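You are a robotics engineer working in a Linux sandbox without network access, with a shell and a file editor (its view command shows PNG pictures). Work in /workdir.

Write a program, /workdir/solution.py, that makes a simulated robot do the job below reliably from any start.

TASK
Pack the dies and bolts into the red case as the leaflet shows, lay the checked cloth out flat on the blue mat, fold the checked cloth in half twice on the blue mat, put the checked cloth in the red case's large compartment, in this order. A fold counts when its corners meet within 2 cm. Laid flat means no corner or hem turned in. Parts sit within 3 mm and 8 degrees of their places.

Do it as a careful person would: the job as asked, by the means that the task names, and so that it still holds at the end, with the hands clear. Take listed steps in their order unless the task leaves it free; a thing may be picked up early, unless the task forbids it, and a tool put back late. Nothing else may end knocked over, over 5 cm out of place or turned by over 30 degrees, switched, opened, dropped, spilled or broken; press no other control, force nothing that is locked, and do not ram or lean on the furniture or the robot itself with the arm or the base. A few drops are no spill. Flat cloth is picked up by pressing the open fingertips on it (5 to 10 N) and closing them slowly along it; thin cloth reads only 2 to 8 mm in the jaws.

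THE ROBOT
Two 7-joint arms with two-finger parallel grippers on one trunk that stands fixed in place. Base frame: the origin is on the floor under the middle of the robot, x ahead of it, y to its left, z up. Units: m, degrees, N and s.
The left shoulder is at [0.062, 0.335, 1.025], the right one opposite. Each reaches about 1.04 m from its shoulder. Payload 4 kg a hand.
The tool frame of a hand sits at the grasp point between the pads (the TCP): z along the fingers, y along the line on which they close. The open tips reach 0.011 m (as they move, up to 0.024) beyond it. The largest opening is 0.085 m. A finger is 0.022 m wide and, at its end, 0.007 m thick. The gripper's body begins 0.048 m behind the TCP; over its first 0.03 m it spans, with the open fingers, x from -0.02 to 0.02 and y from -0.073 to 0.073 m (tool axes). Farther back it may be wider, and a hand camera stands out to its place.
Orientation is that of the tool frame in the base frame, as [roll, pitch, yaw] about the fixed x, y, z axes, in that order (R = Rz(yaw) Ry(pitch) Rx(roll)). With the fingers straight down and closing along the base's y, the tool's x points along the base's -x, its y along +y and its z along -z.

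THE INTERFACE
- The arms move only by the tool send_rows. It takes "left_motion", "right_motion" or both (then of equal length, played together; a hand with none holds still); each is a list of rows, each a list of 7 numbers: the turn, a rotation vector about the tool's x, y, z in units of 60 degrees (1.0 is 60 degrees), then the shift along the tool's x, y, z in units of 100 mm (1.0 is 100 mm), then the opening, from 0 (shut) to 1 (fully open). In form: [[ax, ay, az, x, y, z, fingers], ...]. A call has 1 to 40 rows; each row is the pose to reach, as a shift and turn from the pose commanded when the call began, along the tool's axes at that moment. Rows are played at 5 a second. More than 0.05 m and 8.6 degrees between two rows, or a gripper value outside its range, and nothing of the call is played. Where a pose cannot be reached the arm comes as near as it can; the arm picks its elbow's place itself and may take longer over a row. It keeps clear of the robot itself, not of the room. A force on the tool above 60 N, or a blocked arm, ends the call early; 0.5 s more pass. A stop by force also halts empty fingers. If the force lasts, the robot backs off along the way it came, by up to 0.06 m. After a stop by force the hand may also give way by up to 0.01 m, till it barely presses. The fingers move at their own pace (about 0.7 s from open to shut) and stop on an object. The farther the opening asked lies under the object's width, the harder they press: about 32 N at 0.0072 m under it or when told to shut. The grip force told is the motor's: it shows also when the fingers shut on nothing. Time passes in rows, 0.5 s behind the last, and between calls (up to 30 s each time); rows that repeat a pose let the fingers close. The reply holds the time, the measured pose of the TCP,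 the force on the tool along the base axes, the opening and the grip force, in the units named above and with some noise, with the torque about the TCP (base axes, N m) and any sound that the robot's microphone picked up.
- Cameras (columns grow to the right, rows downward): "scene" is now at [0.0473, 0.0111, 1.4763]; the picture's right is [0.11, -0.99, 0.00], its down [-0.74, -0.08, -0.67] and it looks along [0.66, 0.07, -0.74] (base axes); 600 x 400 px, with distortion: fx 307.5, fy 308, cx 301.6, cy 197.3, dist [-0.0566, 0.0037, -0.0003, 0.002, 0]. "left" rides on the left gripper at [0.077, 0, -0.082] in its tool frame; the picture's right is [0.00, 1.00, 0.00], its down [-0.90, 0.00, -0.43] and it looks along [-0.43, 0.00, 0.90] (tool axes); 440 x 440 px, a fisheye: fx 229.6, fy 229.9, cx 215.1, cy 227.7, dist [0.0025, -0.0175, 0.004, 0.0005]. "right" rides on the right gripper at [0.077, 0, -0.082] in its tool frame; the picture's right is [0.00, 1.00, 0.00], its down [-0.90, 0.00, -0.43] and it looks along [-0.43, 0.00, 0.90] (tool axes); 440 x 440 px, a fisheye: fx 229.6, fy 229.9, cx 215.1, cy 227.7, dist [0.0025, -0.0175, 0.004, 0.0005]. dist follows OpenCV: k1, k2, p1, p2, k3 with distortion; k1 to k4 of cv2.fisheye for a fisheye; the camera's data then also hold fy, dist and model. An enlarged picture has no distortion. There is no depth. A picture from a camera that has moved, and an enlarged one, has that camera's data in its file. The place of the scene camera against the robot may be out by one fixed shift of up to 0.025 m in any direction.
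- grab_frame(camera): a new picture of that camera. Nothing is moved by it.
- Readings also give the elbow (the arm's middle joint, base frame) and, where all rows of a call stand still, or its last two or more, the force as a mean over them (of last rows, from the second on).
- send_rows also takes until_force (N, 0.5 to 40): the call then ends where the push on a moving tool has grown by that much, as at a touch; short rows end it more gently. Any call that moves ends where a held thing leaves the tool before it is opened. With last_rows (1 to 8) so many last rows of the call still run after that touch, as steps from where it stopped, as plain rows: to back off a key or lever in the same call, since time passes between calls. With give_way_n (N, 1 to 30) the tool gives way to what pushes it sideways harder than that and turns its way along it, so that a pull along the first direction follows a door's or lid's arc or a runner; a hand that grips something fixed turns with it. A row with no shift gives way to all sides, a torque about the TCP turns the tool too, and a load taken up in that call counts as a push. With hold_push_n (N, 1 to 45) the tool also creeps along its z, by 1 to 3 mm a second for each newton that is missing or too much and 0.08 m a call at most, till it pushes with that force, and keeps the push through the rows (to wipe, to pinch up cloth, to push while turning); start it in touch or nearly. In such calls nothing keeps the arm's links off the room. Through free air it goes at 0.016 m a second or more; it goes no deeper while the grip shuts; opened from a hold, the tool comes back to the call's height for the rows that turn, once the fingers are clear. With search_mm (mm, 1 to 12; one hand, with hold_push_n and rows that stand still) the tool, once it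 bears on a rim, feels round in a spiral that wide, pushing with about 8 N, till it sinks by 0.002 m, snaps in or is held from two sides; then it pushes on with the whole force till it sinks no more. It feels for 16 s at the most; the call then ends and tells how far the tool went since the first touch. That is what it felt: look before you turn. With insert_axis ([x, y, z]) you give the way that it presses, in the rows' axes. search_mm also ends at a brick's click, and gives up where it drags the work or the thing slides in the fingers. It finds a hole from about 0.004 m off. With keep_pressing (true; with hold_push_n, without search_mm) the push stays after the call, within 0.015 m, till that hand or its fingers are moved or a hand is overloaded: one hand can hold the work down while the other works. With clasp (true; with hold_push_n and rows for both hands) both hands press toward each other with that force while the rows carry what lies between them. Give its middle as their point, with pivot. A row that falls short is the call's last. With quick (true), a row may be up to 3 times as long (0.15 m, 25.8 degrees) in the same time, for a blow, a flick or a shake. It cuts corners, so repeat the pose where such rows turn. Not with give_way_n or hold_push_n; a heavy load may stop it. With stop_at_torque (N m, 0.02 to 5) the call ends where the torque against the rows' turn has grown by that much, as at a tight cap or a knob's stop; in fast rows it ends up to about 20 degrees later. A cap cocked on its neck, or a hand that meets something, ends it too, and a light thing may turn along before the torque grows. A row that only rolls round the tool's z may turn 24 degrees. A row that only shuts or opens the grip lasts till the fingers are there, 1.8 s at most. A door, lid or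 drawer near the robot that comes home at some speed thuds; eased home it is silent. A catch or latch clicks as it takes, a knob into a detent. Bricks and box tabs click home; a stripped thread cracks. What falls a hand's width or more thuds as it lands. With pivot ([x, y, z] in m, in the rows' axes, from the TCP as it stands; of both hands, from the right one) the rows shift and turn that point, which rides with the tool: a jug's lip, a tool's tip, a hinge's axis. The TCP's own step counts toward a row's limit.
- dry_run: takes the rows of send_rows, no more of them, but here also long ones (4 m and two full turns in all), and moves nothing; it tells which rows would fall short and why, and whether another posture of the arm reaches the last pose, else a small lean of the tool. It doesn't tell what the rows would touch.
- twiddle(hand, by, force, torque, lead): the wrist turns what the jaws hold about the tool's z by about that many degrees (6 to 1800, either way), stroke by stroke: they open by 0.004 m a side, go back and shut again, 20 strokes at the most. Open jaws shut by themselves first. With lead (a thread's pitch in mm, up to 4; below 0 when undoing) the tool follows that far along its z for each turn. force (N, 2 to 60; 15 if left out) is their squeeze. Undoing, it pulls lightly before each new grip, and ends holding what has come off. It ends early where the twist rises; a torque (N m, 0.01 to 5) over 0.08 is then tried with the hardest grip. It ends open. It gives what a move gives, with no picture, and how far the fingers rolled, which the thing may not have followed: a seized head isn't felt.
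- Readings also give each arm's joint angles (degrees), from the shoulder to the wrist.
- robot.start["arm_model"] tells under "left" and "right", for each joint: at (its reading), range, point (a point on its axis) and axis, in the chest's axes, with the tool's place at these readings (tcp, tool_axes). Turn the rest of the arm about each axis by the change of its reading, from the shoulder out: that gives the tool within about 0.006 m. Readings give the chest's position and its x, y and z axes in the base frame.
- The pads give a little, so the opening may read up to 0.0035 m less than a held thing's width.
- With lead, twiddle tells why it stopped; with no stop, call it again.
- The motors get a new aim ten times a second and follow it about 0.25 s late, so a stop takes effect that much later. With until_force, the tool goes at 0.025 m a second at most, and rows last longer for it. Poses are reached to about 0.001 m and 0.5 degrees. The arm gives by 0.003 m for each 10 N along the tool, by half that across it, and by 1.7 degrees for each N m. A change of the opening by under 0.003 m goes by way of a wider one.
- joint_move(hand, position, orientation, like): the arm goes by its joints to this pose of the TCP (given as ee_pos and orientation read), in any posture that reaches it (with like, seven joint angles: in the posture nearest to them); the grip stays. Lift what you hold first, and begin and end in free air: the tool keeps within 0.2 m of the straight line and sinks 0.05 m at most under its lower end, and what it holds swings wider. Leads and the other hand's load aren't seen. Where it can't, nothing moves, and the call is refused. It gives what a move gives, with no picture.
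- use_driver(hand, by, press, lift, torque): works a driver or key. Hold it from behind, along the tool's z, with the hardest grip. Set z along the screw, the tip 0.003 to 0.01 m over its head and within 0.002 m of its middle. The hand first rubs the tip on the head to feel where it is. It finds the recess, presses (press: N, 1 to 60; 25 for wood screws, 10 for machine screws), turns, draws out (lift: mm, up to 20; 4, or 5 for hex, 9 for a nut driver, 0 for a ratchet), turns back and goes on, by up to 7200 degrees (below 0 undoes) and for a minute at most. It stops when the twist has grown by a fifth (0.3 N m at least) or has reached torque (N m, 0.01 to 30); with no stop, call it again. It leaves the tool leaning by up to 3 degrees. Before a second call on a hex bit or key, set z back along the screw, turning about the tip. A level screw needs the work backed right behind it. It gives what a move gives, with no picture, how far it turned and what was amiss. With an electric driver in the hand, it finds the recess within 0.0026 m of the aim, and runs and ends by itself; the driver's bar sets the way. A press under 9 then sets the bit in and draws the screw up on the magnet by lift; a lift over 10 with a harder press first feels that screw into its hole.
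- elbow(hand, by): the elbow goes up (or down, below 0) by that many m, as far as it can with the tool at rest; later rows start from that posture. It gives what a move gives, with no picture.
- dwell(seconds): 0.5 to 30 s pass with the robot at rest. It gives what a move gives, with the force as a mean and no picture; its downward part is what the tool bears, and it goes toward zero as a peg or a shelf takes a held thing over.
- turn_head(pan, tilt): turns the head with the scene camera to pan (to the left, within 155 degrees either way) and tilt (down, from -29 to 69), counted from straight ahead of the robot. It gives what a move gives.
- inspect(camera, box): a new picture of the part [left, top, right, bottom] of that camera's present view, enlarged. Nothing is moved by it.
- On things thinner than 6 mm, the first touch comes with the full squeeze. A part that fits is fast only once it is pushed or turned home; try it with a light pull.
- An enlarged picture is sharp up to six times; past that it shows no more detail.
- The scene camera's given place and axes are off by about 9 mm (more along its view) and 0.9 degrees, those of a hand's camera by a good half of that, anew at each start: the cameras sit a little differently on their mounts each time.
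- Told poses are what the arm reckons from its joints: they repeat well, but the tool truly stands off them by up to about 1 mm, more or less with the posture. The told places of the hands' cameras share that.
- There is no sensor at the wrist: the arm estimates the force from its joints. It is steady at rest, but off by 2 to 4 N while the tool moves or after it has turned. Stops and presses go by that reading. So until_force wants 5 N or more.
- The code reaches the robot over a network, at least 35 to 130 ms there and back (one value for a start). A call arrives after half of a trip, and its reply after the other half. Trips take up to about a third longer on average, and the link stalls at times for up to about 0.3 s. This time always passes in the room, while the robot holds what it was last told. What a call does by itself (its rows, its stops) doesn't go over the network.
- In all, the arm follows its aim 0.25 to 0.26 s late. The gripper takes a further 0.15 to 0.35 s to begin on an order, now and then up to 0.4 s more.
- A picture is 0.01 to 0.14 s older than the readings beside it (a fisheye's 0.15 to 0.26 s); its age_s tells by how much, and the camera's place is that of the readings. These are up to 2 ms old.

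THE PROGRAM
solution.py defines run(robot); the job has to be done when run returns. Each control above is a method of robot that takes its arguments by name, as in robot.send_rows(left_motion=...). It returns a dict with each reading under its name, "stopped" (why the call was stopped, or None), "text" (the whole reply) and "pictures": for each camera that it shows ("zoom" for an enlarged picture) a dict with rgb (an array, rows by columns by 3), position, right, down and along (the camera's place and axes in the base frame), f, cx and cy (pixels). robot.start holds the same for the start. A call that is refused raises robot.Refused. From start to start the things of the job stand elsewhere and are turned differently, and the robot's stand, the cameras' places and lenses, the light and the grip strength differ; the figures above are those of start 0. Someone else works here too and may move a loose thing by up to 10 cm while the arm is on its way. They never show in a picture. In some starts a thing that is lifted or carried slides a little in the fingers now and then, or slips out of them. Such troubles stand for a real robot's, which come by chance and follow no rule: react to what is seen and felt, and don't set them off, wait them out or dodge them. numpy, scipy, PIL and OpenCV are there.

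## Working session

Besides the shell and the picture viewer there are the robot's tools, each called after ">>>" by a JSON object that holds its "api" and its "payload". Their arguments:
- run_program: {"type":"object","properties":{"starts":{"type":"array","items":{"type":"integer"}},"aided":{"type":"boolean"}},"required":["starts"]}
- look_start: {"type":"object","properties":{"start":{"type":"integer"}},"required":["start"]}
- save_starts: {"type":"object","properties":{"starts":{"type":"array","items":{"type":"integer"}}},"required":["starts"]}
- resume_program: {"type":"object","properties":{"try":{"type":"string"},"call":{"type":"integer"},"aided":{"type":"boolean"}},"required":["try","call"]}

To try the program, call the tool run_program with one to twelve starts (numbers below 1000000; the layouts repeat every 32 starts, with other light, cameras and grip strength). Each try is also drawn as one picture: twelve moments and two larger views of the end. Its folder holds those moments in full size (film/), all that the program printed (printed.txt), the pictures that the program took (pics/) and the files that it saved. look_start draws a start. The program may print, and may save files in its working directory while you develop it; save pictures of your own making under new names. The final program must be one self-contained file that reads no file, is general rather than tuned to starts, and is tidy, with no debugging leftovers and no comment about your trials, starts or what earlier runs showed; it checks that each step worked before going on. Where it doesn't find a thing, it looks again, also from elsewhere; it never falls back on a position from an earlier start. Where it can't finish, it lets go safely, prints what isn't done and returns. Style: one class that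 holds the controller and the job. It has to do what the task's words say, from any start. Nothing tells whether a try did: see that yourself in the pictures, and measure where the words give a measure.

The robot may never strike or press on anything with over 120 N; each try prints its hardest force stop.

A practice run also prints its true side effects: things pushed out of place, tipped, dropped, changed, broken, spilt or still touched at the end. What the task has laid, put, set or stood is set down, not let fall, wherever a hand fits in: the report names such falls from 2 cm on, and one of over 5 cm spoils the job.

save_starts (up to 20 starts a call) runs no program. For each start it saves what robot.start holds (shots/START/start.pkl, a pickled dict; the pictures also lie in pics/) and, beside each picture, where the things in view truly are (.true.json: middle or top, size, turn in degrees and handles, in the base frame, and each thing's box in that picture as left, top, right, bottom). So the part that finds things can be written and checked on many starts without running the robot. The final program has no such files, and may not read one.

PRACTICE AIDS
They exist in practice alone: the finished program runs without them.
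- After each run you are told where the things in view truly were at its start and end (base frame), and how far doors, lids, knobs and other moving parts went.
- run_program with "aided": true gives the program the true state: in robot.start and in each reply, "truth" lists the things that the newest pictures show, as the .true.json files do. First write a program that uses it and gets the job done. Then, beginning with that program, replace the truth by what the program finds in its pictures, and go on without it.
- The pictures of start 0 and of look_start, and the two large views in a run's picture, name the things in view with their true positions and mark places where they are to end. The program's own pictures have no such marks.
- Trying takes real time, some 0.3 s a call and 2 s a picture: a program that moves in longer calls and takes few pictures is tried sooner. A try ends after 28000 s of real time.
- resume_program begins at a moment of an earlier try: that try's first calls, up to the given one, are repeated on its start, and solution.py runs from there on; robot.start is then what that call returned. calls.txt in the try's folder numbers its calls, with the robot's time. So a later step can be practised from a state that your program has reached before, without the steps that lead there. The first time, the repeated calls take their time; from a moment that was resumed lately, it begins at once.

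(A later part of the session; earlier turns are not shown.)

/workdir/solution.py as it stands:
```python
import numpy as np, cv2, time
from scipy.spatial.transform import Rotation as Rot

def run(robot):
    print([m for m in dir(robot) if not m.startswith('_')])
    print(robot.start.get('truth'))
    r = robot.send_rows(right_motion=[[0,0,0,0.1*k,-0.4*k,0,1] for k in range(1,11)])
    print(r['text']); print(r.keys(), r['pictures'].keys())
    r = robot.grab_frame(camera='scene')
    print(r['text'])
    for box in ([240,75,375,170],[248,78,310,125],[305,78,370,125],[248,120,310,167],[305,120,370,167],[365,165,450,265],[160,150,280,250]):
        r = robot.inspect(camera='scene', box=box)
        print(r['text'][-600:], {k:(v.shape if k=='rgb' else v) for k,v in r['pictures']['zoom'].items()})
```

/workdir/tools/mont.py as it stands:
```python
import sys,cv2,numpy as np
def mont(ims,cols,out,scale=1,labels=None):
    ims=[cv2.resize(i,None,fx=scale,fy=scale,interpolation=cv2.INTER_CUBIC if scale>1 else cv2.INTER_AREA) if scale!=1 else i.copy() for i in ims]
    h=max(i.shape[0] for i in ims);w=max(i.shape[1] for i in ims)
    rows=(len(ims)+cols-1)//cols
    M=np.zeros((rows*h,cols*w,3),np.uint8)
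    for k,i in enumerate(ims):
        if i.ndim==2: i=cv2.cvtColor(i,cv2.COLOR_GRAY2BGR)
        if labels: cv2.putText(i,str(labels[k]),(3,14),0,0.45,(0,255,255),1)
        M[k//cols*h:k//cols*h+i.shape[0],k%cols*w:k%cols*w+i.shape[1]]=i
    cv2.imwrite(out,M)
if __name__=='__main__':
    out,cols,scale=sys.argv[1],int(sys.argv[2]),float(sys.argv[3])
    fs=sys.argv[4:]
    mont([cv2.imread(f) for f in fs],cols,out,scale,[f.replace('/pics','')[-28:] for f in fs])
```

View /workdir/view/a.png

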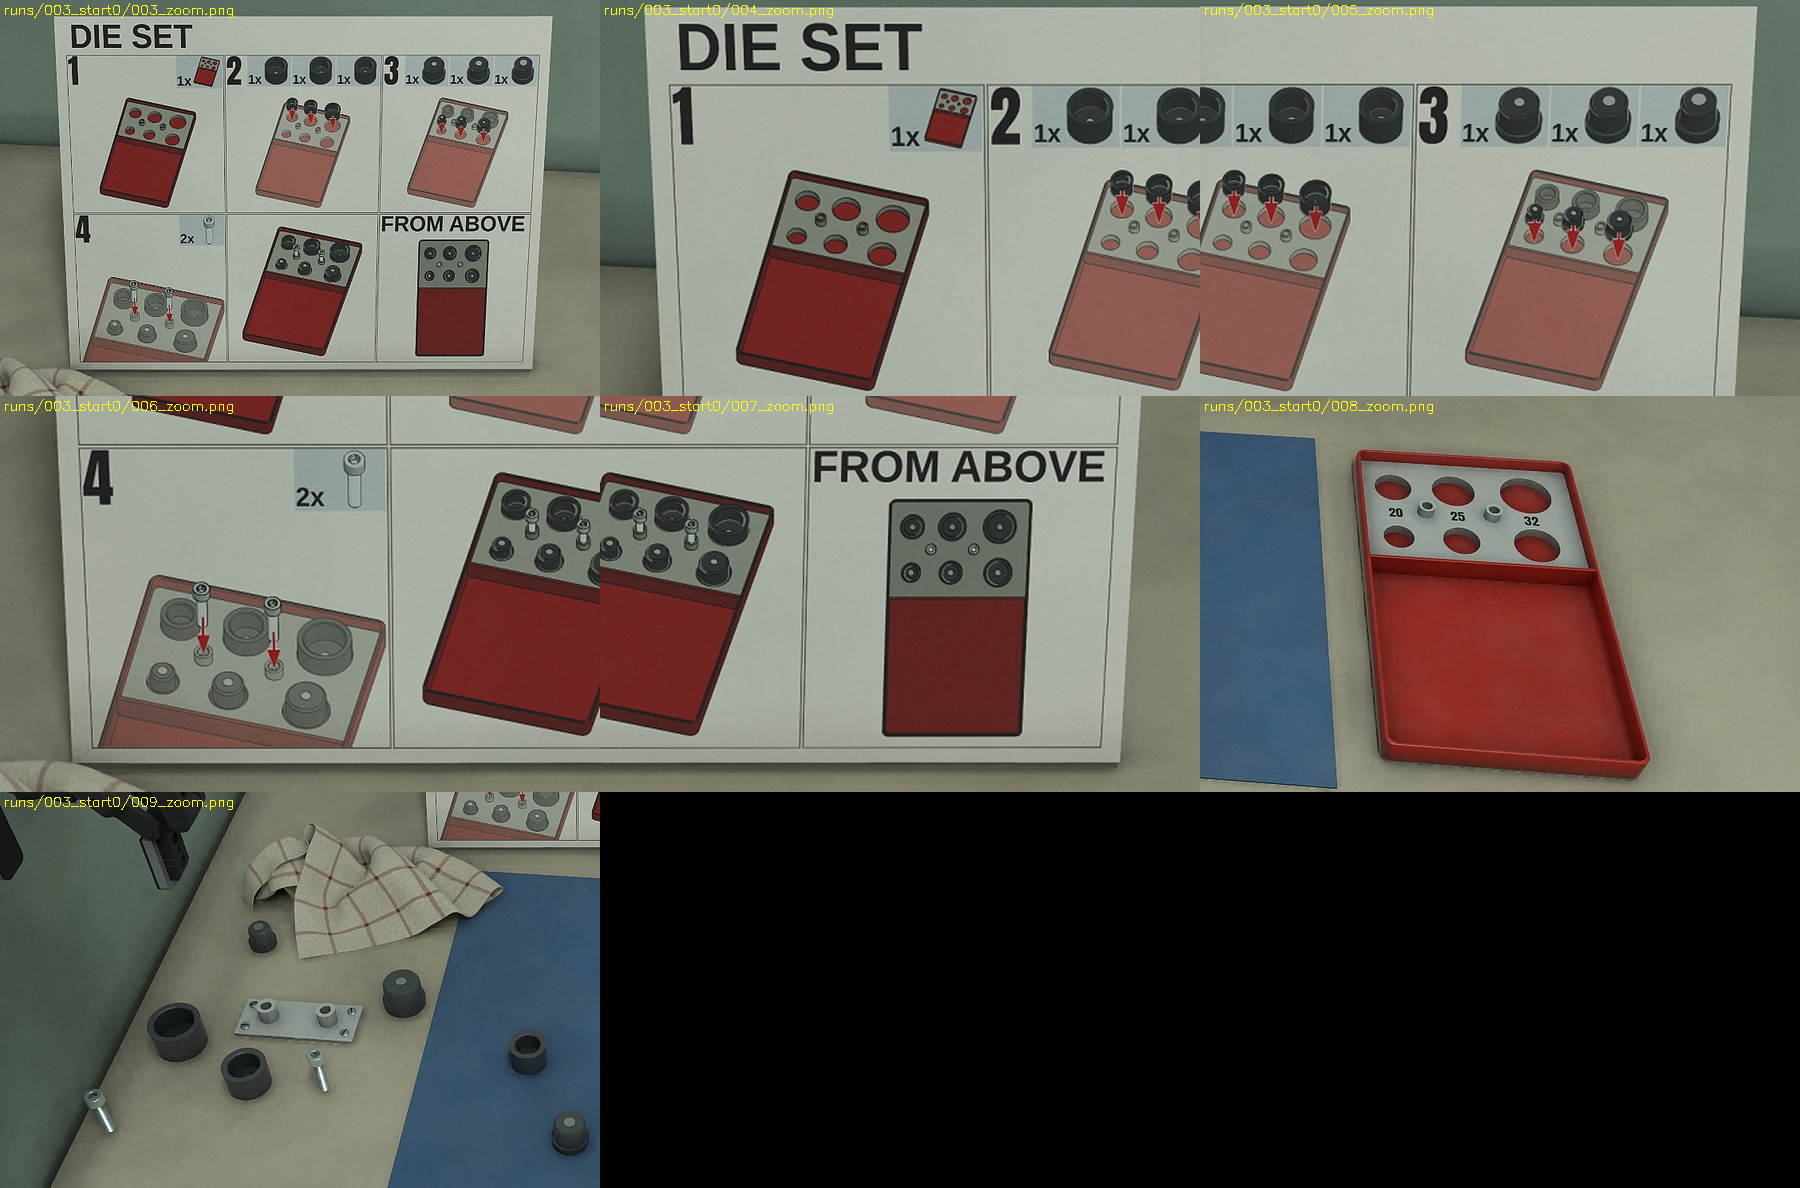

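View /workdir/runs/003_start0/film.png

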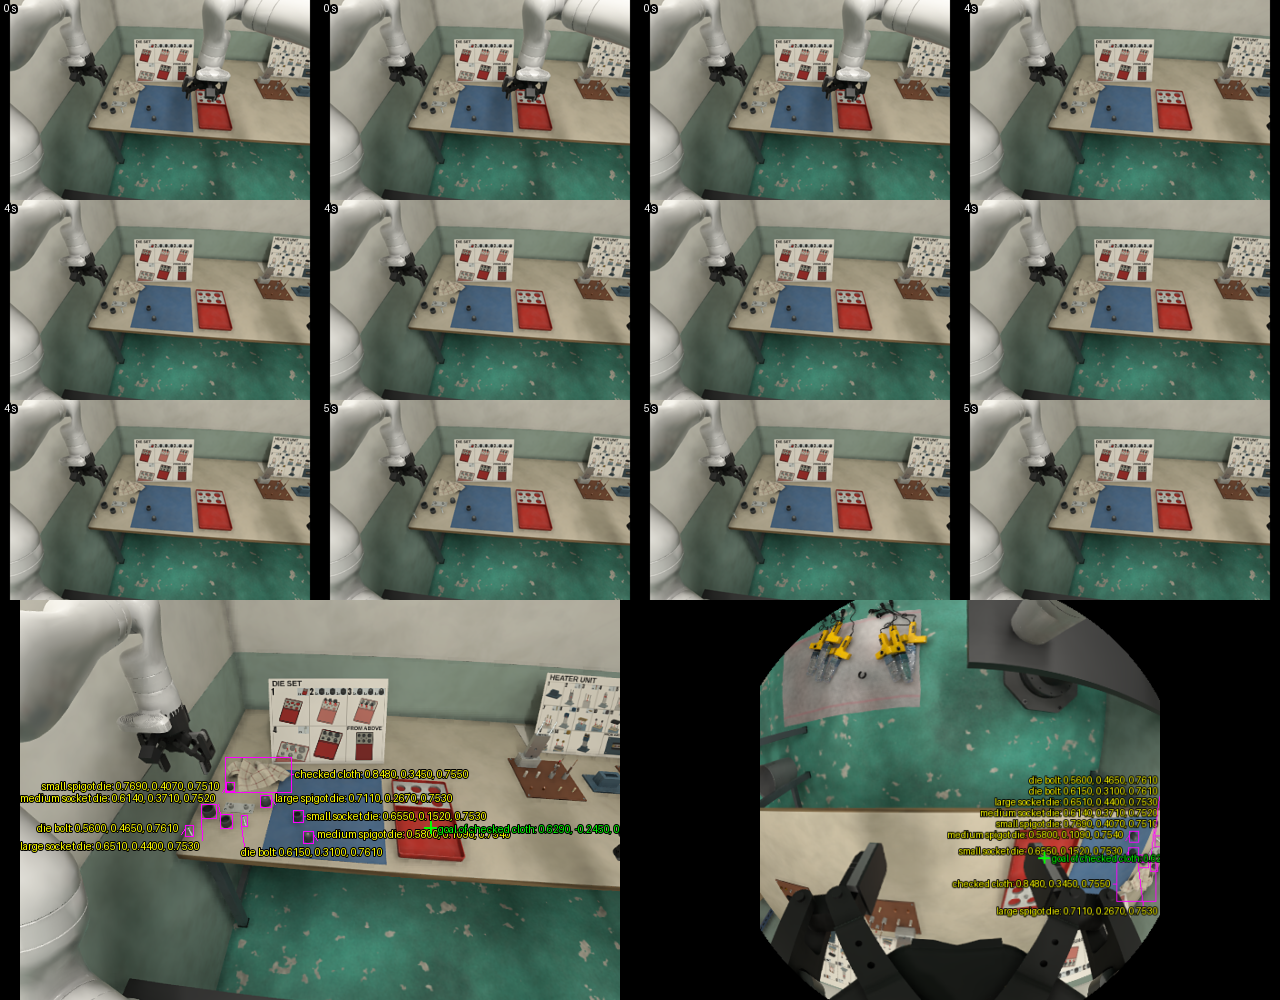

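```bash
cd /workdir; cat > tools/common.py <<'E'
import json,pickle,numpy as np,cv2
def truth(s):
    T={}
    for c in ['scene','left','right']:
        for t in json.load(open(f'/workdir/shots/{s}/pics/000_{c}.true.json'))['things']:
            T[(t['name'],tuple(t.get('centre',t.get('top'))))]=t
    return list(T.values())
def start(s): return pickle.load(open(f'/workdir/shots/{s}/start.pkl','rb'))
def loadpic(path):
    path=path.replace('.png','').replace('.json','')
    d=json.load(open(path+'.json'))
    for k in ('position','right','down','along','dist'):
        if k in d: d[k]=np.array(d[k],float)
    d['rgb']=cv2.imread(path+'.png')[:,:,::-1].copy()
    return d
E
cat > tools/tab3.py <<'E'
from common import *
allp=[]
for s in range(32):
    T=truth(s)
    m=[t for t in T if t['name']=='blue mat'][0]
    a=np.radians(m['yaw']+90);R=np.array([[np.cos(a),np.sin(a)],[-np.sin(a),np.cos(a)]])
    loc=lambda p:R@(np.array(p[:2])-m['top'][:2])
    P=[t for t in T if 'die' in t['name'] and 'case' not in t['name']]
    xy=np.array([loc(t['centre']) for t in P]);allp+=list(xy)
    r=np.array([t['size'][0]/2 for t in P])
    D=np.linalg.norm(xy[:,None]-xy,axis=2)+np.eye(len(P))
    G=D-r[:,None]-r
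    cl=[t for t in T if t['name']=='checked cloth'][0]
    print(s,len(P),'mind %.3f gap %.3f'%(D.min(),G.min()),'tilts',[t['tilt'] for t in P],'z',[t['foot_top_z'][0] for t in P if 'bolt' in t['name']],sorted(set(t['size'][0] for t in P)),loc(cl['centre']).round(3),'sh',loc([.062,.335]).round(2),loc([.062,-.335]).round(2),[(loc(t['centre']).round(3),t['yaw']-m['yaw']) for t in T if t['name']=='leaflet'])
allp=np.array(allp);print(allp.min(0),allp.max(0))
p=start(0)['pictures']['scene']
def ray(u,v):
    K=np.array([[p['f'],0,p['cx']],[0,p['fy'],p['cy']],[0,0,1]])
    x,y=cv2.undistortPoints(np.array([[[u,v]]],float),K,p['dist'])[0,0]
    return x*p['right']+y*p['down']+p['along']
for u,v,z in [(213,340,0),(197,395,0),(157,257,.74),(227,110,.74),(480,122,.74),(590,287,.74)]:
    d=ray(u,v);print(u,v,p['position']+d*(z-p['position'][2])/d[2])
E
cd tools; python3 tab3.py
```

```text
0 8 mind 0.061 gap 0.037 tilts [0, 0, 0, 0, 0, 0, 0, 0] z [0.74, 0.74] [0.013, 0.024, 0.029, 0.03, 0.035, 0.036, 0.042] [0.151 0.285] sh [-0.64  0.28] [-0.64 -0.4 ] []
1 8 mind 0.076 gap 0.052 tilts [0, 0, 0, 0, 0, 0, 0, 0] z [0.74, 0.742] [0.013, 0.024, 0.029, 0.03, 0.035, 0.036, 0.042] [0.127 0.32 ] sh [-0.42  0.18] [-0.89 -0.29] []
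2 8 mind 0.075 gap 0.043 tilts [0, 0, 0, 0, 0, 0, 0, 0] z [0.74, 0.742] [0.013, 0.024, 0.029, 0.03, 0.035, 0.036, 0.042] [0.127 0.25 ] sh [-0.64  0.28] [-0.64 -0.4 ] []
3 8 mind 0.059 gap 0.026 tilts [0, 0, 0, 0, 0, 0, 0, 0] z [0.74, 0.74] [0.013, 0.024, 0.029, 0.03, 0.035, 0.036, 0.042] [0.163 0.226] sh [-0.89  0.22] [-0.42 -0.25] []
4 8 mind 0.071 gap 0.047 tilts [0, 0, 0, 0, 0, 0, 0, 0] z [0.74, 0.74] [0.013, 0.024, 0.029, 0.03, 0.035, 0.036, 0.042] [0.154 0.291] sh [-0.64  0.28] [-0.64 -0.4 ] []
5 8 mind 0.058 gap 0.030 tilts [0, 0, 0, 0, 0, 0, 0, 0] z [0.74, 0.74] [0.013, 0.024, 0.029, 0.03, 0.035, 0.036, 0.042] [0.161 0.284] sh [-0.89  0.27] [-0.42 -0.2 ] [(array([ 0.375, -0.013]), 12.0)]
6 8 mind 0.057 gap 0.028 tilts [0, 0, 0, 0, 0, 0, 0, 0] z [0.742, 0.742] [0.013, 0.024, 0.029, 0.03, 0.035, 0.036, 0.042] [0.136 0.209] sh [-0.64  0.28] [-0.64 -0.4 ] []
7 8 mind 0.062 gap 0.044 tilts [0, 6, 0, 0, 0, 0, 0, 0] z [0.74, 0.74] [0.013, 0.024, 0.029, 0.03, 0.035, 0.036, 0.042] [0.152 0.213] sh [-0.64  0.28] [-0.64 -0.4 ] []
8 8 mind 0.057 gap 0.031 tilts [0, 0, 0, 0, 0, 0, 0, 0] z [0.742, 0.742] [0.013, 0.024, 0.029, 0.03, 0.035, 0.036, 0.042] [0.155 0.303] sh [-0.64  0.28] [-0.64 -0.4 ] []
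9 8 mind 0.068 gap 0.049 tilts [0, 0, 0, 0, 0, 0, 0, 0] z [0.74, 0.74] [0.013, 0.024, 0.029, 0.03, 0.035, 0.036, 0.042] [0.166 0.241] sh [-0.64  0.28] [-0.64 -0.4 ] []
10 8 mind 0.066 gap 0.033 tilts [0, 0, 0, 0, 0, 0, 0, 0] z [0.74, 0.74] [0.013, 0.024, 0.029, 0.03, 0.035, 0.036, 0.042] [0.108 0.319] sh [-0.64  0.28] [-0.64 -0.4 ] []
11 8 mind 0.061 gap 0.038 tilts [0, 0, 0, 0, 0, 0, 0, 0] z [0.742, 0.74] [0.013, 0.024, 0.029, 0.03, 0.035, 0.036, 0.042] [0.152 0.272] sh [-0.64  0.28] [-0.64 -0.4 ] []
12 8 mind 0.038 gap 0.025 tilts [0, 0, 0, 0, 0, 0, 0, 0] z [0.74, 0.74] [0.013, 0.024, 0.029, 0.03, 0.035, 0.036, 0.042] [0.131 0.272] sh [-0.64  0.28] [-0.64 -0.4 ] []
13 8 mind 0.042 gap 0.029 tilts [0, 0, 0, 0, 0, 0, 0, 0] z [0.74, 0.74] [0.013, 0.024, 0.029, 0.03, 0.035, 0.036, 0.042] [0.154 0.249] sh [-0.64  0.28] [-0.64 -0.4 ] []
14 8 mind 0.057 gap 0.030 tilts [0, 0, 0, 0, 0, 0, 0, 0] z [0.742, 0.74] [0.013, 0.024, 0.029, 0.03, 0.035, 0.036, 0.042] [0.138 0.304] sh [-0.64  0.28] [-0.64 -0.4 ] []
15 8 mind 0.054 gap 0.035 tilts [0, 0, 0, 0, 0, 0, 0, 0] z [0.74, 0.74] [0.013, 0.024, 0.029, 0.03, 0.035, 0.036, 0.042] [0.145 0.309] sh [-0.64  0.28] [-0.64 -0.4 ] []
16 8 mind 0.059 gap 0.031 tilts [0, 0, 0, 0, 0, 0, 0, 83] z [0.74, 0.736] [0.013, 0.024, 0.029, 0.03, 0.035, 0.036, 0.042] [0.131 0.263] sh [-0.64  0.28] [-0.64 -0.4 ] []
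17 8 mind 0.065 gap 0.046 tilts [0, 0, 0, 0, 0, 0, 0, 0] z [0.74, 0.74] [0.013, 0.024, 0.029, 0.03, 0.035, 0.036, 0.042] [0.158 0.217] sh [-0.64  0.28] [-0.64 -0.4 ] []
18 8 mind 0.068 gap 0.038 tilts [0, 0, 0, 0, 0, 0, 0, 0] z [0.742, 0.74] [0.013, 0.024, 0.029, 0.03, 0.035, 0.036, 0.042] [0.142 0.305] sh [-0.64  0.28] [-0.64 -0.4 ] []
19 8 mind 0.054 gap 0.029 tilts [0, 0, 0, 0, 0, 0, 0, 0] z [0.74, 0.74] [0.013, 0.024, 0.029, 0.03, 0.035, 0.036, 0.042] [0.127 0.298] sh [-0.64  0.28] [-0.64 -0.4 ] []
20 8 mind 0.048 gap 0.029 tilts [0, 0, 0, 0, 0, 0, 0, 0] z [0.74, 0.74] [0.013, 0.024, 0.029, 0.03, 0.035, 0.036, 0.042] [0.143 0.323] sh [-0.64  0.28] [-0.64 -0.4 ] []
21 8 mind 0.051 gap 0.029 tilts [0, 0, 0, 0, 0, 0, 0, 0] z [0.74, 0.74] [0.013, 0.024, 0.029, 0.03, 0.035, 0.036, 0.042] [0.102 0.26 ] sh [-0.64  0.28] [-0.64 -0.4 ] []
22 8 mind 0.072 gap 0.037 tilts [0, 0, 0, 0, 0, 0, 0, 0] z [0.74, 0.74] [0.013, 0.024, 0.029, 0.03, 0.035, 0.036, 0.042] [0.137 0.303] sh [-0.64  0.28] [-0.64 -0.4 ] []
23 8 mind 0.061 gap 0.029 tilts [0, 0, 0, 0, 0, 0, 0, 0] z [0.74, 0.742] [0.013, 0.024, 0.029, 0.03, 0.035, 0.036, 0.042] [0.127 0.235] sh [-0.64  0.28] [-0.64 -0.4 ] []
24 8 mind 0.059 gap 0.027 tilts [0, 0, 0, 0, 0, 0, 0, 0] z [0.74, 0.74] [0.013, 0.024, 0.029, 0.03, 0.035, 0.036, 0.042] [0.156 0.269] sh [-0.64  0.18] [-0.64 -0.5 ] []
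25 8 mind 0.062 gap 0.029 tilts [0, 0, 0, 0, 0, 0, 0, 0] z [0.74, 0.74] [0.013, 0.024, 0.029, 0.03, 0.035, 0.036, 0.042] [0.139 0.229] sh [-0.64  0.28] [-0.64 -0.4 ] []
26 8 mind 0.060 gap 0.027 tilts [0, 0, 0, 0, 0, 0, 0, 0] z [0.74, 0.74] [0.013, 0.024, 0.029, 0.03, 0.035, 0.036, 0.042] [0.149 0.296] sh [-0.64  0.28] [-0.64 -0.4 ] []
27 8 mind 0.065 gap 0.033 tilts [0, 0, 0, 0, 0, 0, 0, 0] z [0.742, 0.74] [0.013, 0.024, 0.029, 0.03, 0.035, 0.036, 0.042] [0.154 0.27 ] sh [-0.64  0.28] [-0.64 -0.4 ] []
28 8 mind 0.056 gap 0.029 tilts [0, 0, 0, 0, 0, 0, 0, 0] z [0.742, 0.74] [0.013, 0.024, 0.029, 0.03, 0.035, 0.036, 0.042] [0.15  0.263] sh [-0.64  0.28] [-0.64 -0.4 ] []
29 8 mind 0.071 gap 0.038 tilts [0, 0, 0, 0, 0, 0, 0, 0] z [0.742, 0.742] [0.013, 0.024, 0.029, 0.03, 0.035, 0.036, 0.042] [0.095 0.292] sh [-0.64  0.28] [-0.64 -0.4 ] []
30 8 mind 0.076 gap 0.037 tilts [0, 0, 0, 0, 0, 0, 0, 0] z [0.744, 0.742] [0.013, 0.024, 0.029, 0.03, 0.035, 0.036, 0.042] [0.142 0.212] sh [-0.64  0.28] [-0.64 -0.4 ] []
31 8 mind 0.048 gap 0.021 tilts [0, 0, 0, 6, 0, 0, 0, 0] z [0.74, 0.74] [0.013, 0.024, 0.029, 0.03, 0.035, 0.036, 0.042] [0.124 0.222] sh [-0.64  0.28] [-0.64 -0.4 ] []
[-0.198  0.009] [0.078 0.405]
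213 340 [0.44101106 0.46548604 0.        ]
197 395 [0.21465076 0.4700988  0.        ]
157 257 [0.4392908  0.45776752 0.74      ]
227 110 [1.17614941 0.45962498 0.74      ]
480 122 [ 1.20755223 -0.62175098  0.74      ]
590 287 [ 0.46652299 -0.71377593  0.74      ]
```

```bash
cd /workdir; mkdir -p exp; cat > exp/base.py <<'E'
import numpy as np, cv2, time, pickle, json
from scipy.spatial.transform import Rotation as Rot
np.set_printoptions(precision=4, suppress=True, linewidth=200)
UP=np.array([0,0,1.])
def unit(v):
    v=np.asarray(v,float); return v/np.linalg.norm(v)
def hand_axes(heading, pitch=0., roll=0.):
    """heading: where the camera side (tool x) points; pitch: fingers lean toward the heading"""
    R0=np.array([[1,0,0],[0,-1,0],[0,0,-1.]])
    return Rot.from_euler('z',heading,degrees=True).as_matrix()@Rot.from_euler('y',-pitch,degrees=True).as_matrix()@Rot.from_euler('x',roll,degrees=True).as_matrix()@R0
class Base:
    def __init__(s,robot):
        s.robot=robot; s.state=dict(robot.start)
        s.model=robot.start.get('arm_model') or pickle.load(open('/workdir/shots/0/start.pkl','rb'))['arm_model']
        s.grip={h:(1. if s.state[h+'_grasp_force']<3 and s.state[h+'_gripper_width']>.08 else s.state[h+'_gripper_width']/.085 if s.state[h+'_grasp_force']<3 else 0.) for h in('left','right')}
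        s.n=0
    def call(s,name,**kw):
        r=getattr(s.robot,name)(**kw); s.n+=1
        s.state.update({k:v for k,v in r.items() if k!='pictures'})
        if r.get('stopped'): print('  stopped:',s.n,r['stopped'])
        return r
    def pose(s,h):
        return np.array(s.state[h+'_ee_pos']),Rot.from_euler('xyz',s.state[h+'_orientation'],degrees=True).as_matrix()
    def q(s,h): return np.array(s.state[h+'_joint angles'])
    def fk(s,h,q):
        m=s.model[h]; R=np.eye(3); t=np.zeros(3); P=[];A=[]
        for p,a,d in zip(np.array(m['point']),np.array(m['axis']),np.radians(np.array(q)-m['at'])):
            P.append(R@p+t);A.append(R@a)
            Q=cv2.Rodrigues(a/np.linalg.norm(a)*d)[0]
            t=t+R@(p-Q@p);R=R@Q
        c=np.array(s.state['chest position'])
        return R@m['tcp']+t+c,R@np.array(m['tool_axes']).T,np.array(P)+c,np.array(A)
    def ik(s,h,p,R,q0,fix=2):
        q=np.array(q0,float);free=[i for i in range(7) if i!=fix]
        for it in range(60):
            t,Q,P,A=s.fk(h,q)
            e=np.r_[p-t,0.3*Rot.from_matrix(R@Q.T).as_rotvec()]
            if np.linalg.norm(e)<1e-4: return q
            J=np.r_[np.cross(A,t-P).T,0.3*A.T][:,free]
            d=np.degrees(np.linalg.solve(J.T@J+1e-4*np.eye(6),J.T@e))
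            q[free]+=d*min(1,20/np.abs(d).max())
        return None
    def posture(s,h,p,R,j3=0):
        sh=s.fk(h,s.q(h))[2][1]; w=p-0.309*R[:,2]-sh
        az=np.degrees(np.arctan2(w[1],w[0]))
        q=s.ik(h,p,R,[-az if h=='left' else az,35,j3,80,0,60,0])
        if q is not None: q=(q+180)%360-180
        return q
    def jmove(s,h,p,R,j3=0):
        q=s.posture(h,np.array(p,float),R,j3)
        r=s.call('joint_move',hand=h,position=list(map(float,p)),orientation=Rot.from_matrix(R).as_euler('xyz',degrees=True).tolist(),like=q.tolist())
        return r
    def rows(s,h,way,step=0.04,turn=7.):
        """way: list of (p,R,grip[,n])"""
        p0,R0=s.pose(h); p,R,g=p0,R0,s.grip[h]; out=[]
        for w in way:
            p1=p if w[0] is None else np.array(w[0],float); R1=R if w[1] is None else w[1]; g1=g if len(w)<3 or w[2] is None else w[2]
            rv=Rot.from_matrix(R.T@R1).as_rotvec()
            n=max(1,int(np.ceil(max(np.linalg.norm(p1-p)/step,np.degrees(np.linalg.norm(rv))/turn))),w[3] if len(w)>3 else 1)
            for k in range(1,n+1):
                f=k/n
                out.append((p+f*(p1-p),R@Rot.from_rotvec(rv*f).as_matrix(),g+f*(g1-g)))
            p,R,g=p1,R1,g1
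        return out
    def play(s,paths,**kw):
        n=max(len(v) for v in paths.values())
        paths={h:v+[v[-1]]*(n-len(v)) for h,v in paths.items()}
        for i in range(0,n,40):
            a={}
            for h,v in paths.items():
                p0,R0=s.pose(h)
                a[h+'_motion']=[[*map(float,Rot.from_matrix(R0.T@R).as_rotvec()/(np.pi/3)),*map(float,R0.T@(p-p0)*10),float(g)] for p,R,g in v[i:i+40]]
                s.grip[h]=v[i:i+40][-1][2]
            r=s.call('send_rows',**a,**kw)
            if r['stopped']: break
        return r
    def move(s,h,*way,step=0.04,turn=7.,**kw):
        return s.play({h:s.rows(h,way,step,turn)},**kw)
    def info(s,h,tag=''):
        t=s.state
        print(s.n,tag,h,'t',t['clock'],t[h+'_ee_pos'],t[h+'_orientation'],'q',t[h+'_joint angles'],'el',t[h+'_elbow'],'F',t[h+'_ft_force'],'w',t[h+'_gripper_width'],t[h+'_grasp_force'])
    def shot(s,cam,box=None):
        r=s.call('grab_frame',camera=cam) if box is None else s.call('inspect',camera=cam,box=[int(b) for b in box])
        p=r['pictures'][cam if box is None else 'zoom']
        json.dump({k:v for k,v in s.state.items() if k not in('pictures','text','arm_model')},open(f'st_{s.n:03d}.json','w'))
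        return p
    def true(s,name):
        return [t for t in s.state['truth'] if t['name']==name]
E
cat > exp/e1.py <<'E'
def run(robot):
    s=Base(robot)
    t0=time.time()
    r=s.jmove('left',[0.42,0.25,1.05],hand_axes(-90)); s.info('left'); print(r['text'])
    r=s.jmove('left',[0.62,0.27,1.0],hand_axes(0,25)); s.info('left')
    print('real',time.time()-t0)
    s.shot('left'); s.shot('left',[70,60,370,360])
    r=s.jmove('right',[0.74,-0.245,0.9],hand_axes(0,25)); s.info('right')
    s.shot('right'); s.shot('right',[110,110,330,330])
    print('real',time.time()-t0)
    tgt=np.array([0.78,-0.245,0.75])
    for hd,pi,ro,d in [(0,25,0,.2),(60,15,-10,.2),(-60,15,10,.2),(0,55,0,.25),(0,10,0,.3)]:
        R=hand_axes(hd,pi,ro); al=R@[-.43,0,.9]
        p=tgt-d*al-R@[0.077,0,-0.082]
        r=s.move('right',(p,R)); s.info('right',p)
        s.shot('right',[105,117,325,337])
    s.shot('scene')
    print('real',time.time()-t0)
    p,R=s.pose('left')
    r=s.call('dry_run',left_motion=[[0,0,0,1,2,0,1],[0,0,0,5,3,0,1]]); print(r)
    for p,R in [([0.6,0.0,0.9],hand_axes(-30,0)),([0.6,0.3,0.9],hand_axes(0,0)),([0.8,0.3,0.9],hand_axes(0,30)),([0.6,0.3,0.9],hand_axes(-90,0)),([0.6,0.3,0.9],hand_axes(60,0))]:
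        r=s.move('left',(p,R)); s.info('left',p); s.shot('left')
    print(r['text'])
    print('real',time.time()-t0)
E
cat exp/base.py exp/e1.py > solution.py; python3 - <<'E'
import sys; sys.path.insert(0,'/workdir/exp')
from base import *
class R: start=pickle.load(open('/workdir/shots/0/start.pkl','rb'))
s=Base(R)
print(s.posture('left',np.array([0.42,0.25,1.05]),hand_axes(-90)))
print(s.posture('left',np.array([0.42,0.25,1.05]),hand_axes(90)))
print(s.posture('left',np.array([0.62,0.27,1.0]),hand_axes(0,25)))
print(s.posture('right',np.array([0.74,-0.245,.9]),hand_axes(0,25)))
for h in('left','right'):
  for x in s.fk(h,[0]*7): print(x)
print(s.fk('right',[-91.8, 32.1, -99.8, 95.0, 31.4, 90.9, 170.7]))
E
```

```text
[12.3029  8.8888  0.     96.0229  0.0057 75.0936 77.6966]
[  12.2929    8.8894    0.       96.0274    0.0014   75.0934 -102.286 ]
[  7.7616  20.964    0.      94.8887   5.162   39.4687 -11.0276]
[  8.6654  42.2096   0.      77.5003   6.268   35.7068 -12.9712]
[0.0599 0.3285 2.0693]
[[-1.     -0.0001 -0.0001]
 [ 0.0001 -1.     -0.    ]
 [-0.0001 -0.      1.    ]]
[[0.06   0.3299 0.8963]
 [0.06   0.3353 1.0247]
 [0.06   0.3417 1.2351]
 [0.0599 0.3353 1.4455]
 [0.0599 0.3289 1.6539]
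 [0.06   0.3288 1.7598]
 [0.0599 0.3285 1.9272]]
[[ 0.      0.     -1.    ]
 [ 0.0001  1.      0.    ]
 [-0.      0.0001  1.    ]
 [ 0.      1.     -0.0001]
 [-0.0001  0.      1.    ]
 [ 0.      1.     -0.    ]
 [-0.0001 -0.      1.    ]]
[ 0.06   -0.3288  2.0693]
[[-1.      0.     -0.0001]
 [-0.     -1.     -0.    ]
 [-0.0001 -0.      1.    ]]
[[ 0.06   -0.3301  0.8963]
 [ 0.06   -0.3355  1.0247]
 [ 0.0601 -0.3418  1.2351]
 [ 0.06   -0.3355  1.4454]
 [ 0.06   -0.3291  1.6538]
 [ 0.06   -0.3289  1.7598]
 [ 0.06   -0.3288  1.9273]]
[[ 0.      0.      1.    ]
 [-0.0001  1.      0.    ]
 [-0.0001 -0.     -1.    ]
 [-0.0001  1.      0.    ]
 [ 0.     -0.     -1.    ]
 [-0.0001  1.     -0.    ]
 [ 0.0001  0.     -1.    ]]
(array([ 0.3497, -0.4912,  1.0834]), array([[-1.    ,  0.0024,  0.0002],
       [ 0.0024,  1.    ,  0.0033],
       [-0.0002,  0.0033, -1.    ]]), array([[ 0.06  , -0.3301,  0.8963],
       [ 0.0546, -0.3299,  1.0247],
       [ 0.0448, -0.4415,  1.2029],
       [ 0.0403, -0.5479,  1.3844],
       [ 0.2451, -0.5094,  1.3912],
       [ 0.3497, -0.4924,  1.3929],
       [ 0.3497, -0.4917,  1.2254]]), array([[ 0.    ,  0.    ,  1.    ],
       [ 0.9996, -0.0313,  0.    ],
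       [ 0.0166,  0.5312, -0.8471],
       [-0.144 ,  0.8396,  0.5237],
       [-0.9871, -0.1591, -0.0164],
       [-0.1592,  0.9873,  0.0032],
       [-0.0002, -0.0033,  1.    ]]))
```

```bash
cd /workdir; sed -i "s/\[0.42,0.25,1.05\],hand_axes(-90)/[0.42,0.25,1.05],hand_axes(90)/" exp/e1.py; cat exp/base.py exp/e1.py > solution.py
```

```text
(no output)
```

>>> {"api": "run_program", "payload": {"starts": [0], "aided": true}}

```text
start 0: the program ran to its end; ended at 47 s after 29 calls; force stops 0; side effects: none; picture: runs/004_start0/film.png
truly, at the start (base frame, m): small socket die middle [0.655, 0.152, 0.753], turned -171.0 degrees; small spigot die middle [0.769, 0.407, 0.751], turned -178.0 degrees; medium socket die middle [0.614, 0.371, 0.752], turned 76.0 degrees; medium spigot die middle [0.58, 0.109, 0.754], turned -173.0 degrees; large socket die middle [0.651, 0.44, 0.753], turned 52.0 degrees; large spigot die middle [0.711, 0.267, 0.753], turned -32.0 degrees; die bolt middle [0.615, 0.31, 0.761], turned -170.0 degrees; die bolt middle [0.56, 0.465, 0.761], turned -113.0 degrees; checked cloth middle [0.848, 0.345, 0.755], its own corners [[0.811, 0.43, 0.741], [0.884, 0.404, 0.746], [0.824, 0.227, 0.743], [0.753, 0.369, 0.742]], 31% lying open; blue mat top [0.697, 0.06, 0.742], turned -90.0 degrees; red case's large compartment top [0.629, -0.245, 0.744], turned -90.0 degrees
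truly, at the end (base frame, m): small socket die middle [0.655, 0.152, 0.753], turned -171.0 degrees; small spigot die middle [0.769, 0.407, 0.751], turned -178.0 degrees; medium socket die middle [0.614, 0.371, 0.752], turned 76.0 degrees; medium spigot die middle [0.58, 0.109, 0.754], turned -173.0 degrees; large socket die middle [0.651, 0.44, 0.753], turned 52.0 degrees; large spigot die middle [0.711, 0.267, 0.753], turned -32.0 degrees; die bolt middle [0.615, 0.31, 0.761], turned -170.0 degrees; die bolt middle [0.56, 0.465, 0.761], turned -113.0 degrees; checked cloth middle [0.848, 0.345, 0.755], its own corners [[0.811, 0.43, 0.741], [0.884, 0.404, 0.746], [0.824, 0.227, 0.743], [0.753, 0.369, 0.742]], 31% lying open; blue mat top [0.697, 0.06, 0.742], turned -90.0 degrees; red case's large compartment top [0.629, -0.245, 0.744], turned -90.0 degrees; red die case middle [0.692, -0.245, 0.752], turned -90.0 degrees; leaflet middle [1.022, 0.085, 0.873], turned -85.0 degrees; porcelain bead middle [0.857, -0.645, 0.751], turned -90.0 degrees
_corners': [[0.811, 0.43, 0.741], [0.884, 0.404, 0.746], [0.824, 0.227, 0.743], [0.753, 0.369, 0.742]], 'lies_open': 0.31}, {'name': 'blue mat', 'top': [0.697, 0.06, 0.742], 'size': [0.356, 0.366], 'yaw': -90.0}, {'name': "red case's large compartment", 'top': [0.629, -0.245, 0.744], 'size': [0.176, 0.174], 'yaw': -90.0}, {'name': 'red die case', 'centre': [0.692, -0.245, 0.752], 'size': [0.186, 0.31, 0.024], 'yaw': -90.0, 'tilt': 0, 'foot_top_z': [0.74, 0.764]}, {'name': 'leaflet', 'centre': [1.022, 0.085, 0.873], 'size': [0.42, 0.193, 0.265], 'yaw': -85.0, 'tilt': 0, 'foot_top_z': [0.74, 1.005]}, {'name': 'porcelain bead', 'centre': [0.857, -0.645, 0.751], 'size': [0.008, 0.008, 0.01], 'yaw': -90.0, 'tilt': 0, 'foot_top_z':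 [0.746, 0.756]}], 'pictures': {}}
20 [0.6, 0.0, 0.9] left t 35.1 [0.5987, 0.0003, 0.901] [-179.9, 0.2, -30.1] q [27.7, 51.7, -9.4, 52.9, 7.7, 76.1, -5.4] el [0.3541, 0.1823, 1.2859] F [-3.5, 3.0, -2.7] w 0.0851 0.1
22 [0.6, 0.3, 0.9] left t 37.3 [0.6005, 0.2996, 0.898] [179.4, -0.2, 0.1] q [1.1, 38.6, -3.0, 79.3, 1.5, 61.9, -4.2] el [0.3221, 0.3308, 1.354] F [-1.9, 2.5, -2.4] w 0.0851 0.0
24 [0.8, 0.3, 0.9] left t 38.9 [0.8, 0.2991, 0.8995] [-179.6, -29.6, -0.5] q [2.6, 47.1, -0.7, 70.0, 3.7, 33.5, -5.1] el [0.3681, 0.3211, 1.311] F [-3.3, 0.6, -0.4] w 0.0851 0.1
26 [0.6, 0.3, 0.9] left t 42.3 [0.6001, 0.3002, 0.8992] [-179.6, -0.1, -90.0] q [-12.6, 41.7, -28.3, 78.8, 20.5, 64.2, 71.6] el [0.329, 0.3969, 1.341] F [-0.6, 2.1, -1.5] w 0.0851 0.2
28 [0.6, 0.3, 0.9] left t 47.3 [0.5999, 0.299, 0.9001] [180.0, 0.3, 60.2] q [8.9, 38.6, 10.4, 79.1, -7.5, 63.1, -57.5] el [0.3212, 0.295, 1.353] F [-2.3, 1.9, -2.2] w 0.0851 0.1
clock: 47.3
left_ee_pos: [0.5999, 0.299, 0.9001]
left_orientation: [180.0, 0.3, 60.2]
left_ft_force: [-2.3, 1.9, -2.2]
left_wrist_torque: [0.06, -0.06, -0.17]
left_gripper_width: 0.0851
left_grasp_force: 0.1
left_joint angles: [8.9, 38.6, 10.4, 79.1, -7.5, 63.1, -57.5]
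left_elbow: [0.3212, 0.295, 1.353]
right_ee_pos: [0.7977, -0.2444, 0.9443]
right_orientation: [-179.7, -10.2, 0.1]
right_ft_force: [0.2, -0.8, -2.8]
right_wrist_torque: [-0.48, -0.26, -0.39]
right_gripper_width: 0.0851
right_grasp_force: 0.1
right_joint angles: [4.2, 64.1, -17.9, 20.1, 17.6, 86.5, -10.1]
right_elbow: [0.4368, -0.3079, 1.21]
left joints allow a turn about the tool's z of: [280.0, -150.0]
chest position: [-0.0, -0.0001, 1.0247]
chest axes: [[1.0, 0.0, 0.0], [0.0, 1.0, 0.0], [0.0, 0.0, 1.0]]
head pan, tilt: [6.1, 48.1]
real 83.80166602134705
```

```bash
cd /workdir; d=$(ls -d runs/* | tail -1); ls $d; cut -c1-900 $d/printed.txt;  python3 tools/mont.py view/a.png 4 1 $(ls $d/pics/*.png | tail -n +4)
```

```text
calls.txt
film
film.png
pics
printed.txt
solution.py
st_003.json
st_004.json
st_006.json
st_007.json
st_009.json
st_011.json
st_013.json
st_015.json
st_017.json
st_018.json
st_021.json
st_023.json
st_025.json
st_027.json
st_029.json
1  left t 3.9 [0.4197, 0.2497, 1.0502] [179.9, 0.1, 89.9] q [14.0, 8.7, 2.0, 96.3, -0.4, 74.9, -101.8] el [0.1229, 0.3201, 1.441] F [-0.3, 2.3, -2.8] w 0.0851 0.0
clock: 3.9
left_ee_pos: [0.4197, 0.2497, 1.0502]
left_orientation: [179.9, 0.1, 89.9]
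left_ft_force: [-0.3, 2.3, -2.8]
left_wrist_torque: [-0.01, 0.21, -0.08]
left_gripper_width: 0.0851
left_grasp_force: 0.0
left_joint angles: [14.0, 8.7, 2.0, 96.3, -0.4, 74.9, -101.8]
left_elbow: [0.1229, 0.3201, 1.441]
right_ee_pos: [0.4504, -0.0914, 1.0843]
right_orientation: [180.0, 0.0, 179.9]
right_ft_force: [1.6, -1.2, -1.3]
right_wrist_torque: [0.05, 0.33, -0.05]
right_gripper_width: 0.0851
right_grasp_force: 0.0
right_joint angles: [16.1, 21.9, -23.5, 74.1, 8.5, 85.7, 141.2]
right_elbow: [0.2101, -0.2931, 1.4159]
chest position: [-0.0, -0.0001, 1.0247]
chest axes: [[1.0, 0.0, 0.0], [0.0, 1.0, 0.0], [0.0, 0.0, 1.0]]
head pan, tilt: [6.1, 48.1]
2  left t 9.2 [0.6202, 0.2698, 0.9995] [-179.8, -25.1, 0.0] q [7.5, 21.0, -0.7, 95.0, 6.2, 39.4, -12.1] el [0.2101, 0.316, 1.4181] F [-2.7, 2.2, -0.8] w 0.0851 0.2
real 12.305947303771973
5  right t 17.8 [0.7402, -0.2445, 0.8994] [179.9, -25.2, 0.3] q [8.9, 42.2, 0.4, 77.8, 5.9, 35.2, -12.5] el [0.34, -0.2921, 1.337] F [0.5, 0.9, -1.9] w 0.0851 0.1
real 30.386743307113647
8 [ 0.7467 -0.245   0.8426] right t 18.8 [0.7464, -0.2451, 0.8433] [179.9, -24.9, -0.2] q [9.3, 47.3, 1.3, 79.1, 6.0, 29.2, -13.5] el [0.3659, -0.2851, 1.3098] F [-0.3, -0.8, -2.9] w 0.0851 0.1
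10 [ 0.7571 -0.2506  0.8456] right t 21.2 [0.7573, -0.2513, 0.8452] [170.1, -15.3, 60.1] q [-7.6, 54.7, -24.0, 64.4, 17.2, 47.2, 44.8] el [0.3981, -0.3811, 1.27] F [0.2, 2.5, -1.8] w 0.0851 0.0
12 [ 0.7571 -0.2394  0.8456] right t 26.0 [0.7571, -0.2392, 0.846] [-170.4, -15.0, -60.0] q [20.3, 54.7, 18.8, 60.9, -5.7, 51.7, -66.8] el [0.3849, -0.216, 1.2659] F [1.3, 2.0, -4.2] w 0.0851 0.1
14 [ 0.6804 -0.245   0.857 ] right t 29.4 [0.6802, -0.2455, 0.8568] [179.8, -54.9, 0.1] q [42.8, 49.9, 43.5, 121.5, 15.6, -37.6, -44.7] el [0.3029, -0.1149, 1.2928] F [1.3, 0.5, -2.9] w 0.0851 0.1
16 [ 0.7986 -0.245   0.9442] right t 32.8 [0.7976, -0.2445, 0.944] [-179.6, -10.2, 0.1] q [4.1, 64.1, -18.0, 20.2, 17.7, 86.5, -10.1] el [0.4371, -0.309, 1.2101] F [-1.7, 0.8, -3.5] w 0.0851 0.0
real 57.22559666633606
{'stopped': None, 'text': 'left hand would fall short: row 2 (row 2: joint 4 at its end (1 is at the shoulder); short by 0.328 m and 0.0 degrees; no clear posture reaches the last pose from here)', 'left hand would fall short': 'row 2 (row 2: joint 4 at its end (1 is at the shoulder); short by 0.328 m and 0.0 degrees; no clear posture reaches the last pose from here)', 'truth': [{'name': 'small socket die', 'centre': [0.655, 0.152, 0.753], 'size': [0.03, 0.03, 0.022], 'yaw': -171.0, 'tilt': 0, 'foot_top_z': [0.742, 0.764]}, {'name': 'small spigot die', 'centre': [0.769, 0.407, 0.751], 'size': [0.024, 0.024, 0.022], 'yaw': -178.0, 'tilt': 0, 'foot_top_z': [0.74, 0.762]}, {'name': 'medium socket die', 'centre': [0.614, 0.371, 0.752], 'size': [0.035, 0.035, 0.024], 'yaw': 76.0, 'tilt': 0, 'foot_top_z': [0.74, 0.764]}, {'name': 'medium spigot die', 'centre': [0.58, 0.109, 0.754], 'size': [0.
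20 [0.6, 0.0, 0.9] left t 35.1 [0.5987, 0.0003, 0.901] [-179.9, 0.2, -30.1] q [27.7, 51.7, -9.4, 52.9, 7.7, 76.1, -5.4] el [0.3541, 0.1823, 1.2859] F [-3.5, 3.0, -2.7] w 0.0851 0.1
22 [0.6, 0.3, 0.9] left t 37.3 [0.6005, 0.2996, 0.898] [179.4, -0.2, 0.1] q [1.1, 38.6, -3.0, 79.3, 1.5, 61.9, -4.2] el [0.3221, 0.3308, 1.354] F [-1.9, 2.5, -2.4] w 0.0851 0.0
24 [0.8, 0.3, 0.9] left t 38.9 [0.8, 0.2991, 0.8995] [-179.6, -29.6, -0.5] q [2.6, 47.1, -0.7, 70.0, 3.7, 33.5, -5.1] el [0.3681, 0.3211, 1.311] F [-3.3, 0.6, -0.4] w 0.0851 0.1
26 [0.6, 0.3, 0.9] left t 42.3 [0.6001, 0.3002, 0.8992] [-179.6, -0.1, -90.0] q [-12.6, 41.7, -28.3, 78.8, 20.5, 64.2, 71.6] el [0.329, 0.3969, 1.341] F [-0.6, 2.1, -1.5] w 0.0851 0.2
28 [0.6, 0.3, 0.9] left t 47.3 [0.5999, 0.299, 0.9001] [180.0, 0.3, 60.2] q [8.9, 38.6, 10.4, 79.1, -7.5, 63.1, -57.5] el [0.3212, 0.295, 1.353] F [-2.3, 1.9, -2.2] w 0.0851 0.1
clock: 47.3
left_ee_pos: [0.5999, 0.299, 0.9001]
left_orientation: [180.0, 0.3, 60.2]
left_ft_force: [-2.3, 1.9, -2.2]
left_wrist_torque: [0.06, -0.06, -0.17]
left_gripper_width: 0.0851
left_grasp_force: 0.1
left_joint angles: [8.9, 38.6, 10.4, 79.1, -7.5, 63.1, -57.5]
left_elbow: [0.3212, 0.295, 1.353]
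right_ee_pos: [0.7977, -0.2444, 0.9443]
right_orientation: [-179.7, -10.2, 0.1]
right_ft_force: [0.2, -0.8, -2.8]
right_wrist_torque: [-0.48, -0.26, -0.39]
right_gripper_width: 0.0851
right_grasp_force: 0.1
right_joint angles: [4.2, 64.1, -17.9, 20.1, 17.6, 86.5, -10.1]
right_elbow: [0.4368, -0.3079, 1.21]
left joints allow a turn about the tool's z of: [280.0, -150.0]
chest position: [-0.0, -0.0001, 1.0247]
chest axes: [[1.0, 0.0, 0.0], [0.0, 1.0, 0.0], [0.0, 0.0, 1.0]]
head pan, tilt: [6.1, 48.1]
real 83.80166602134705
```

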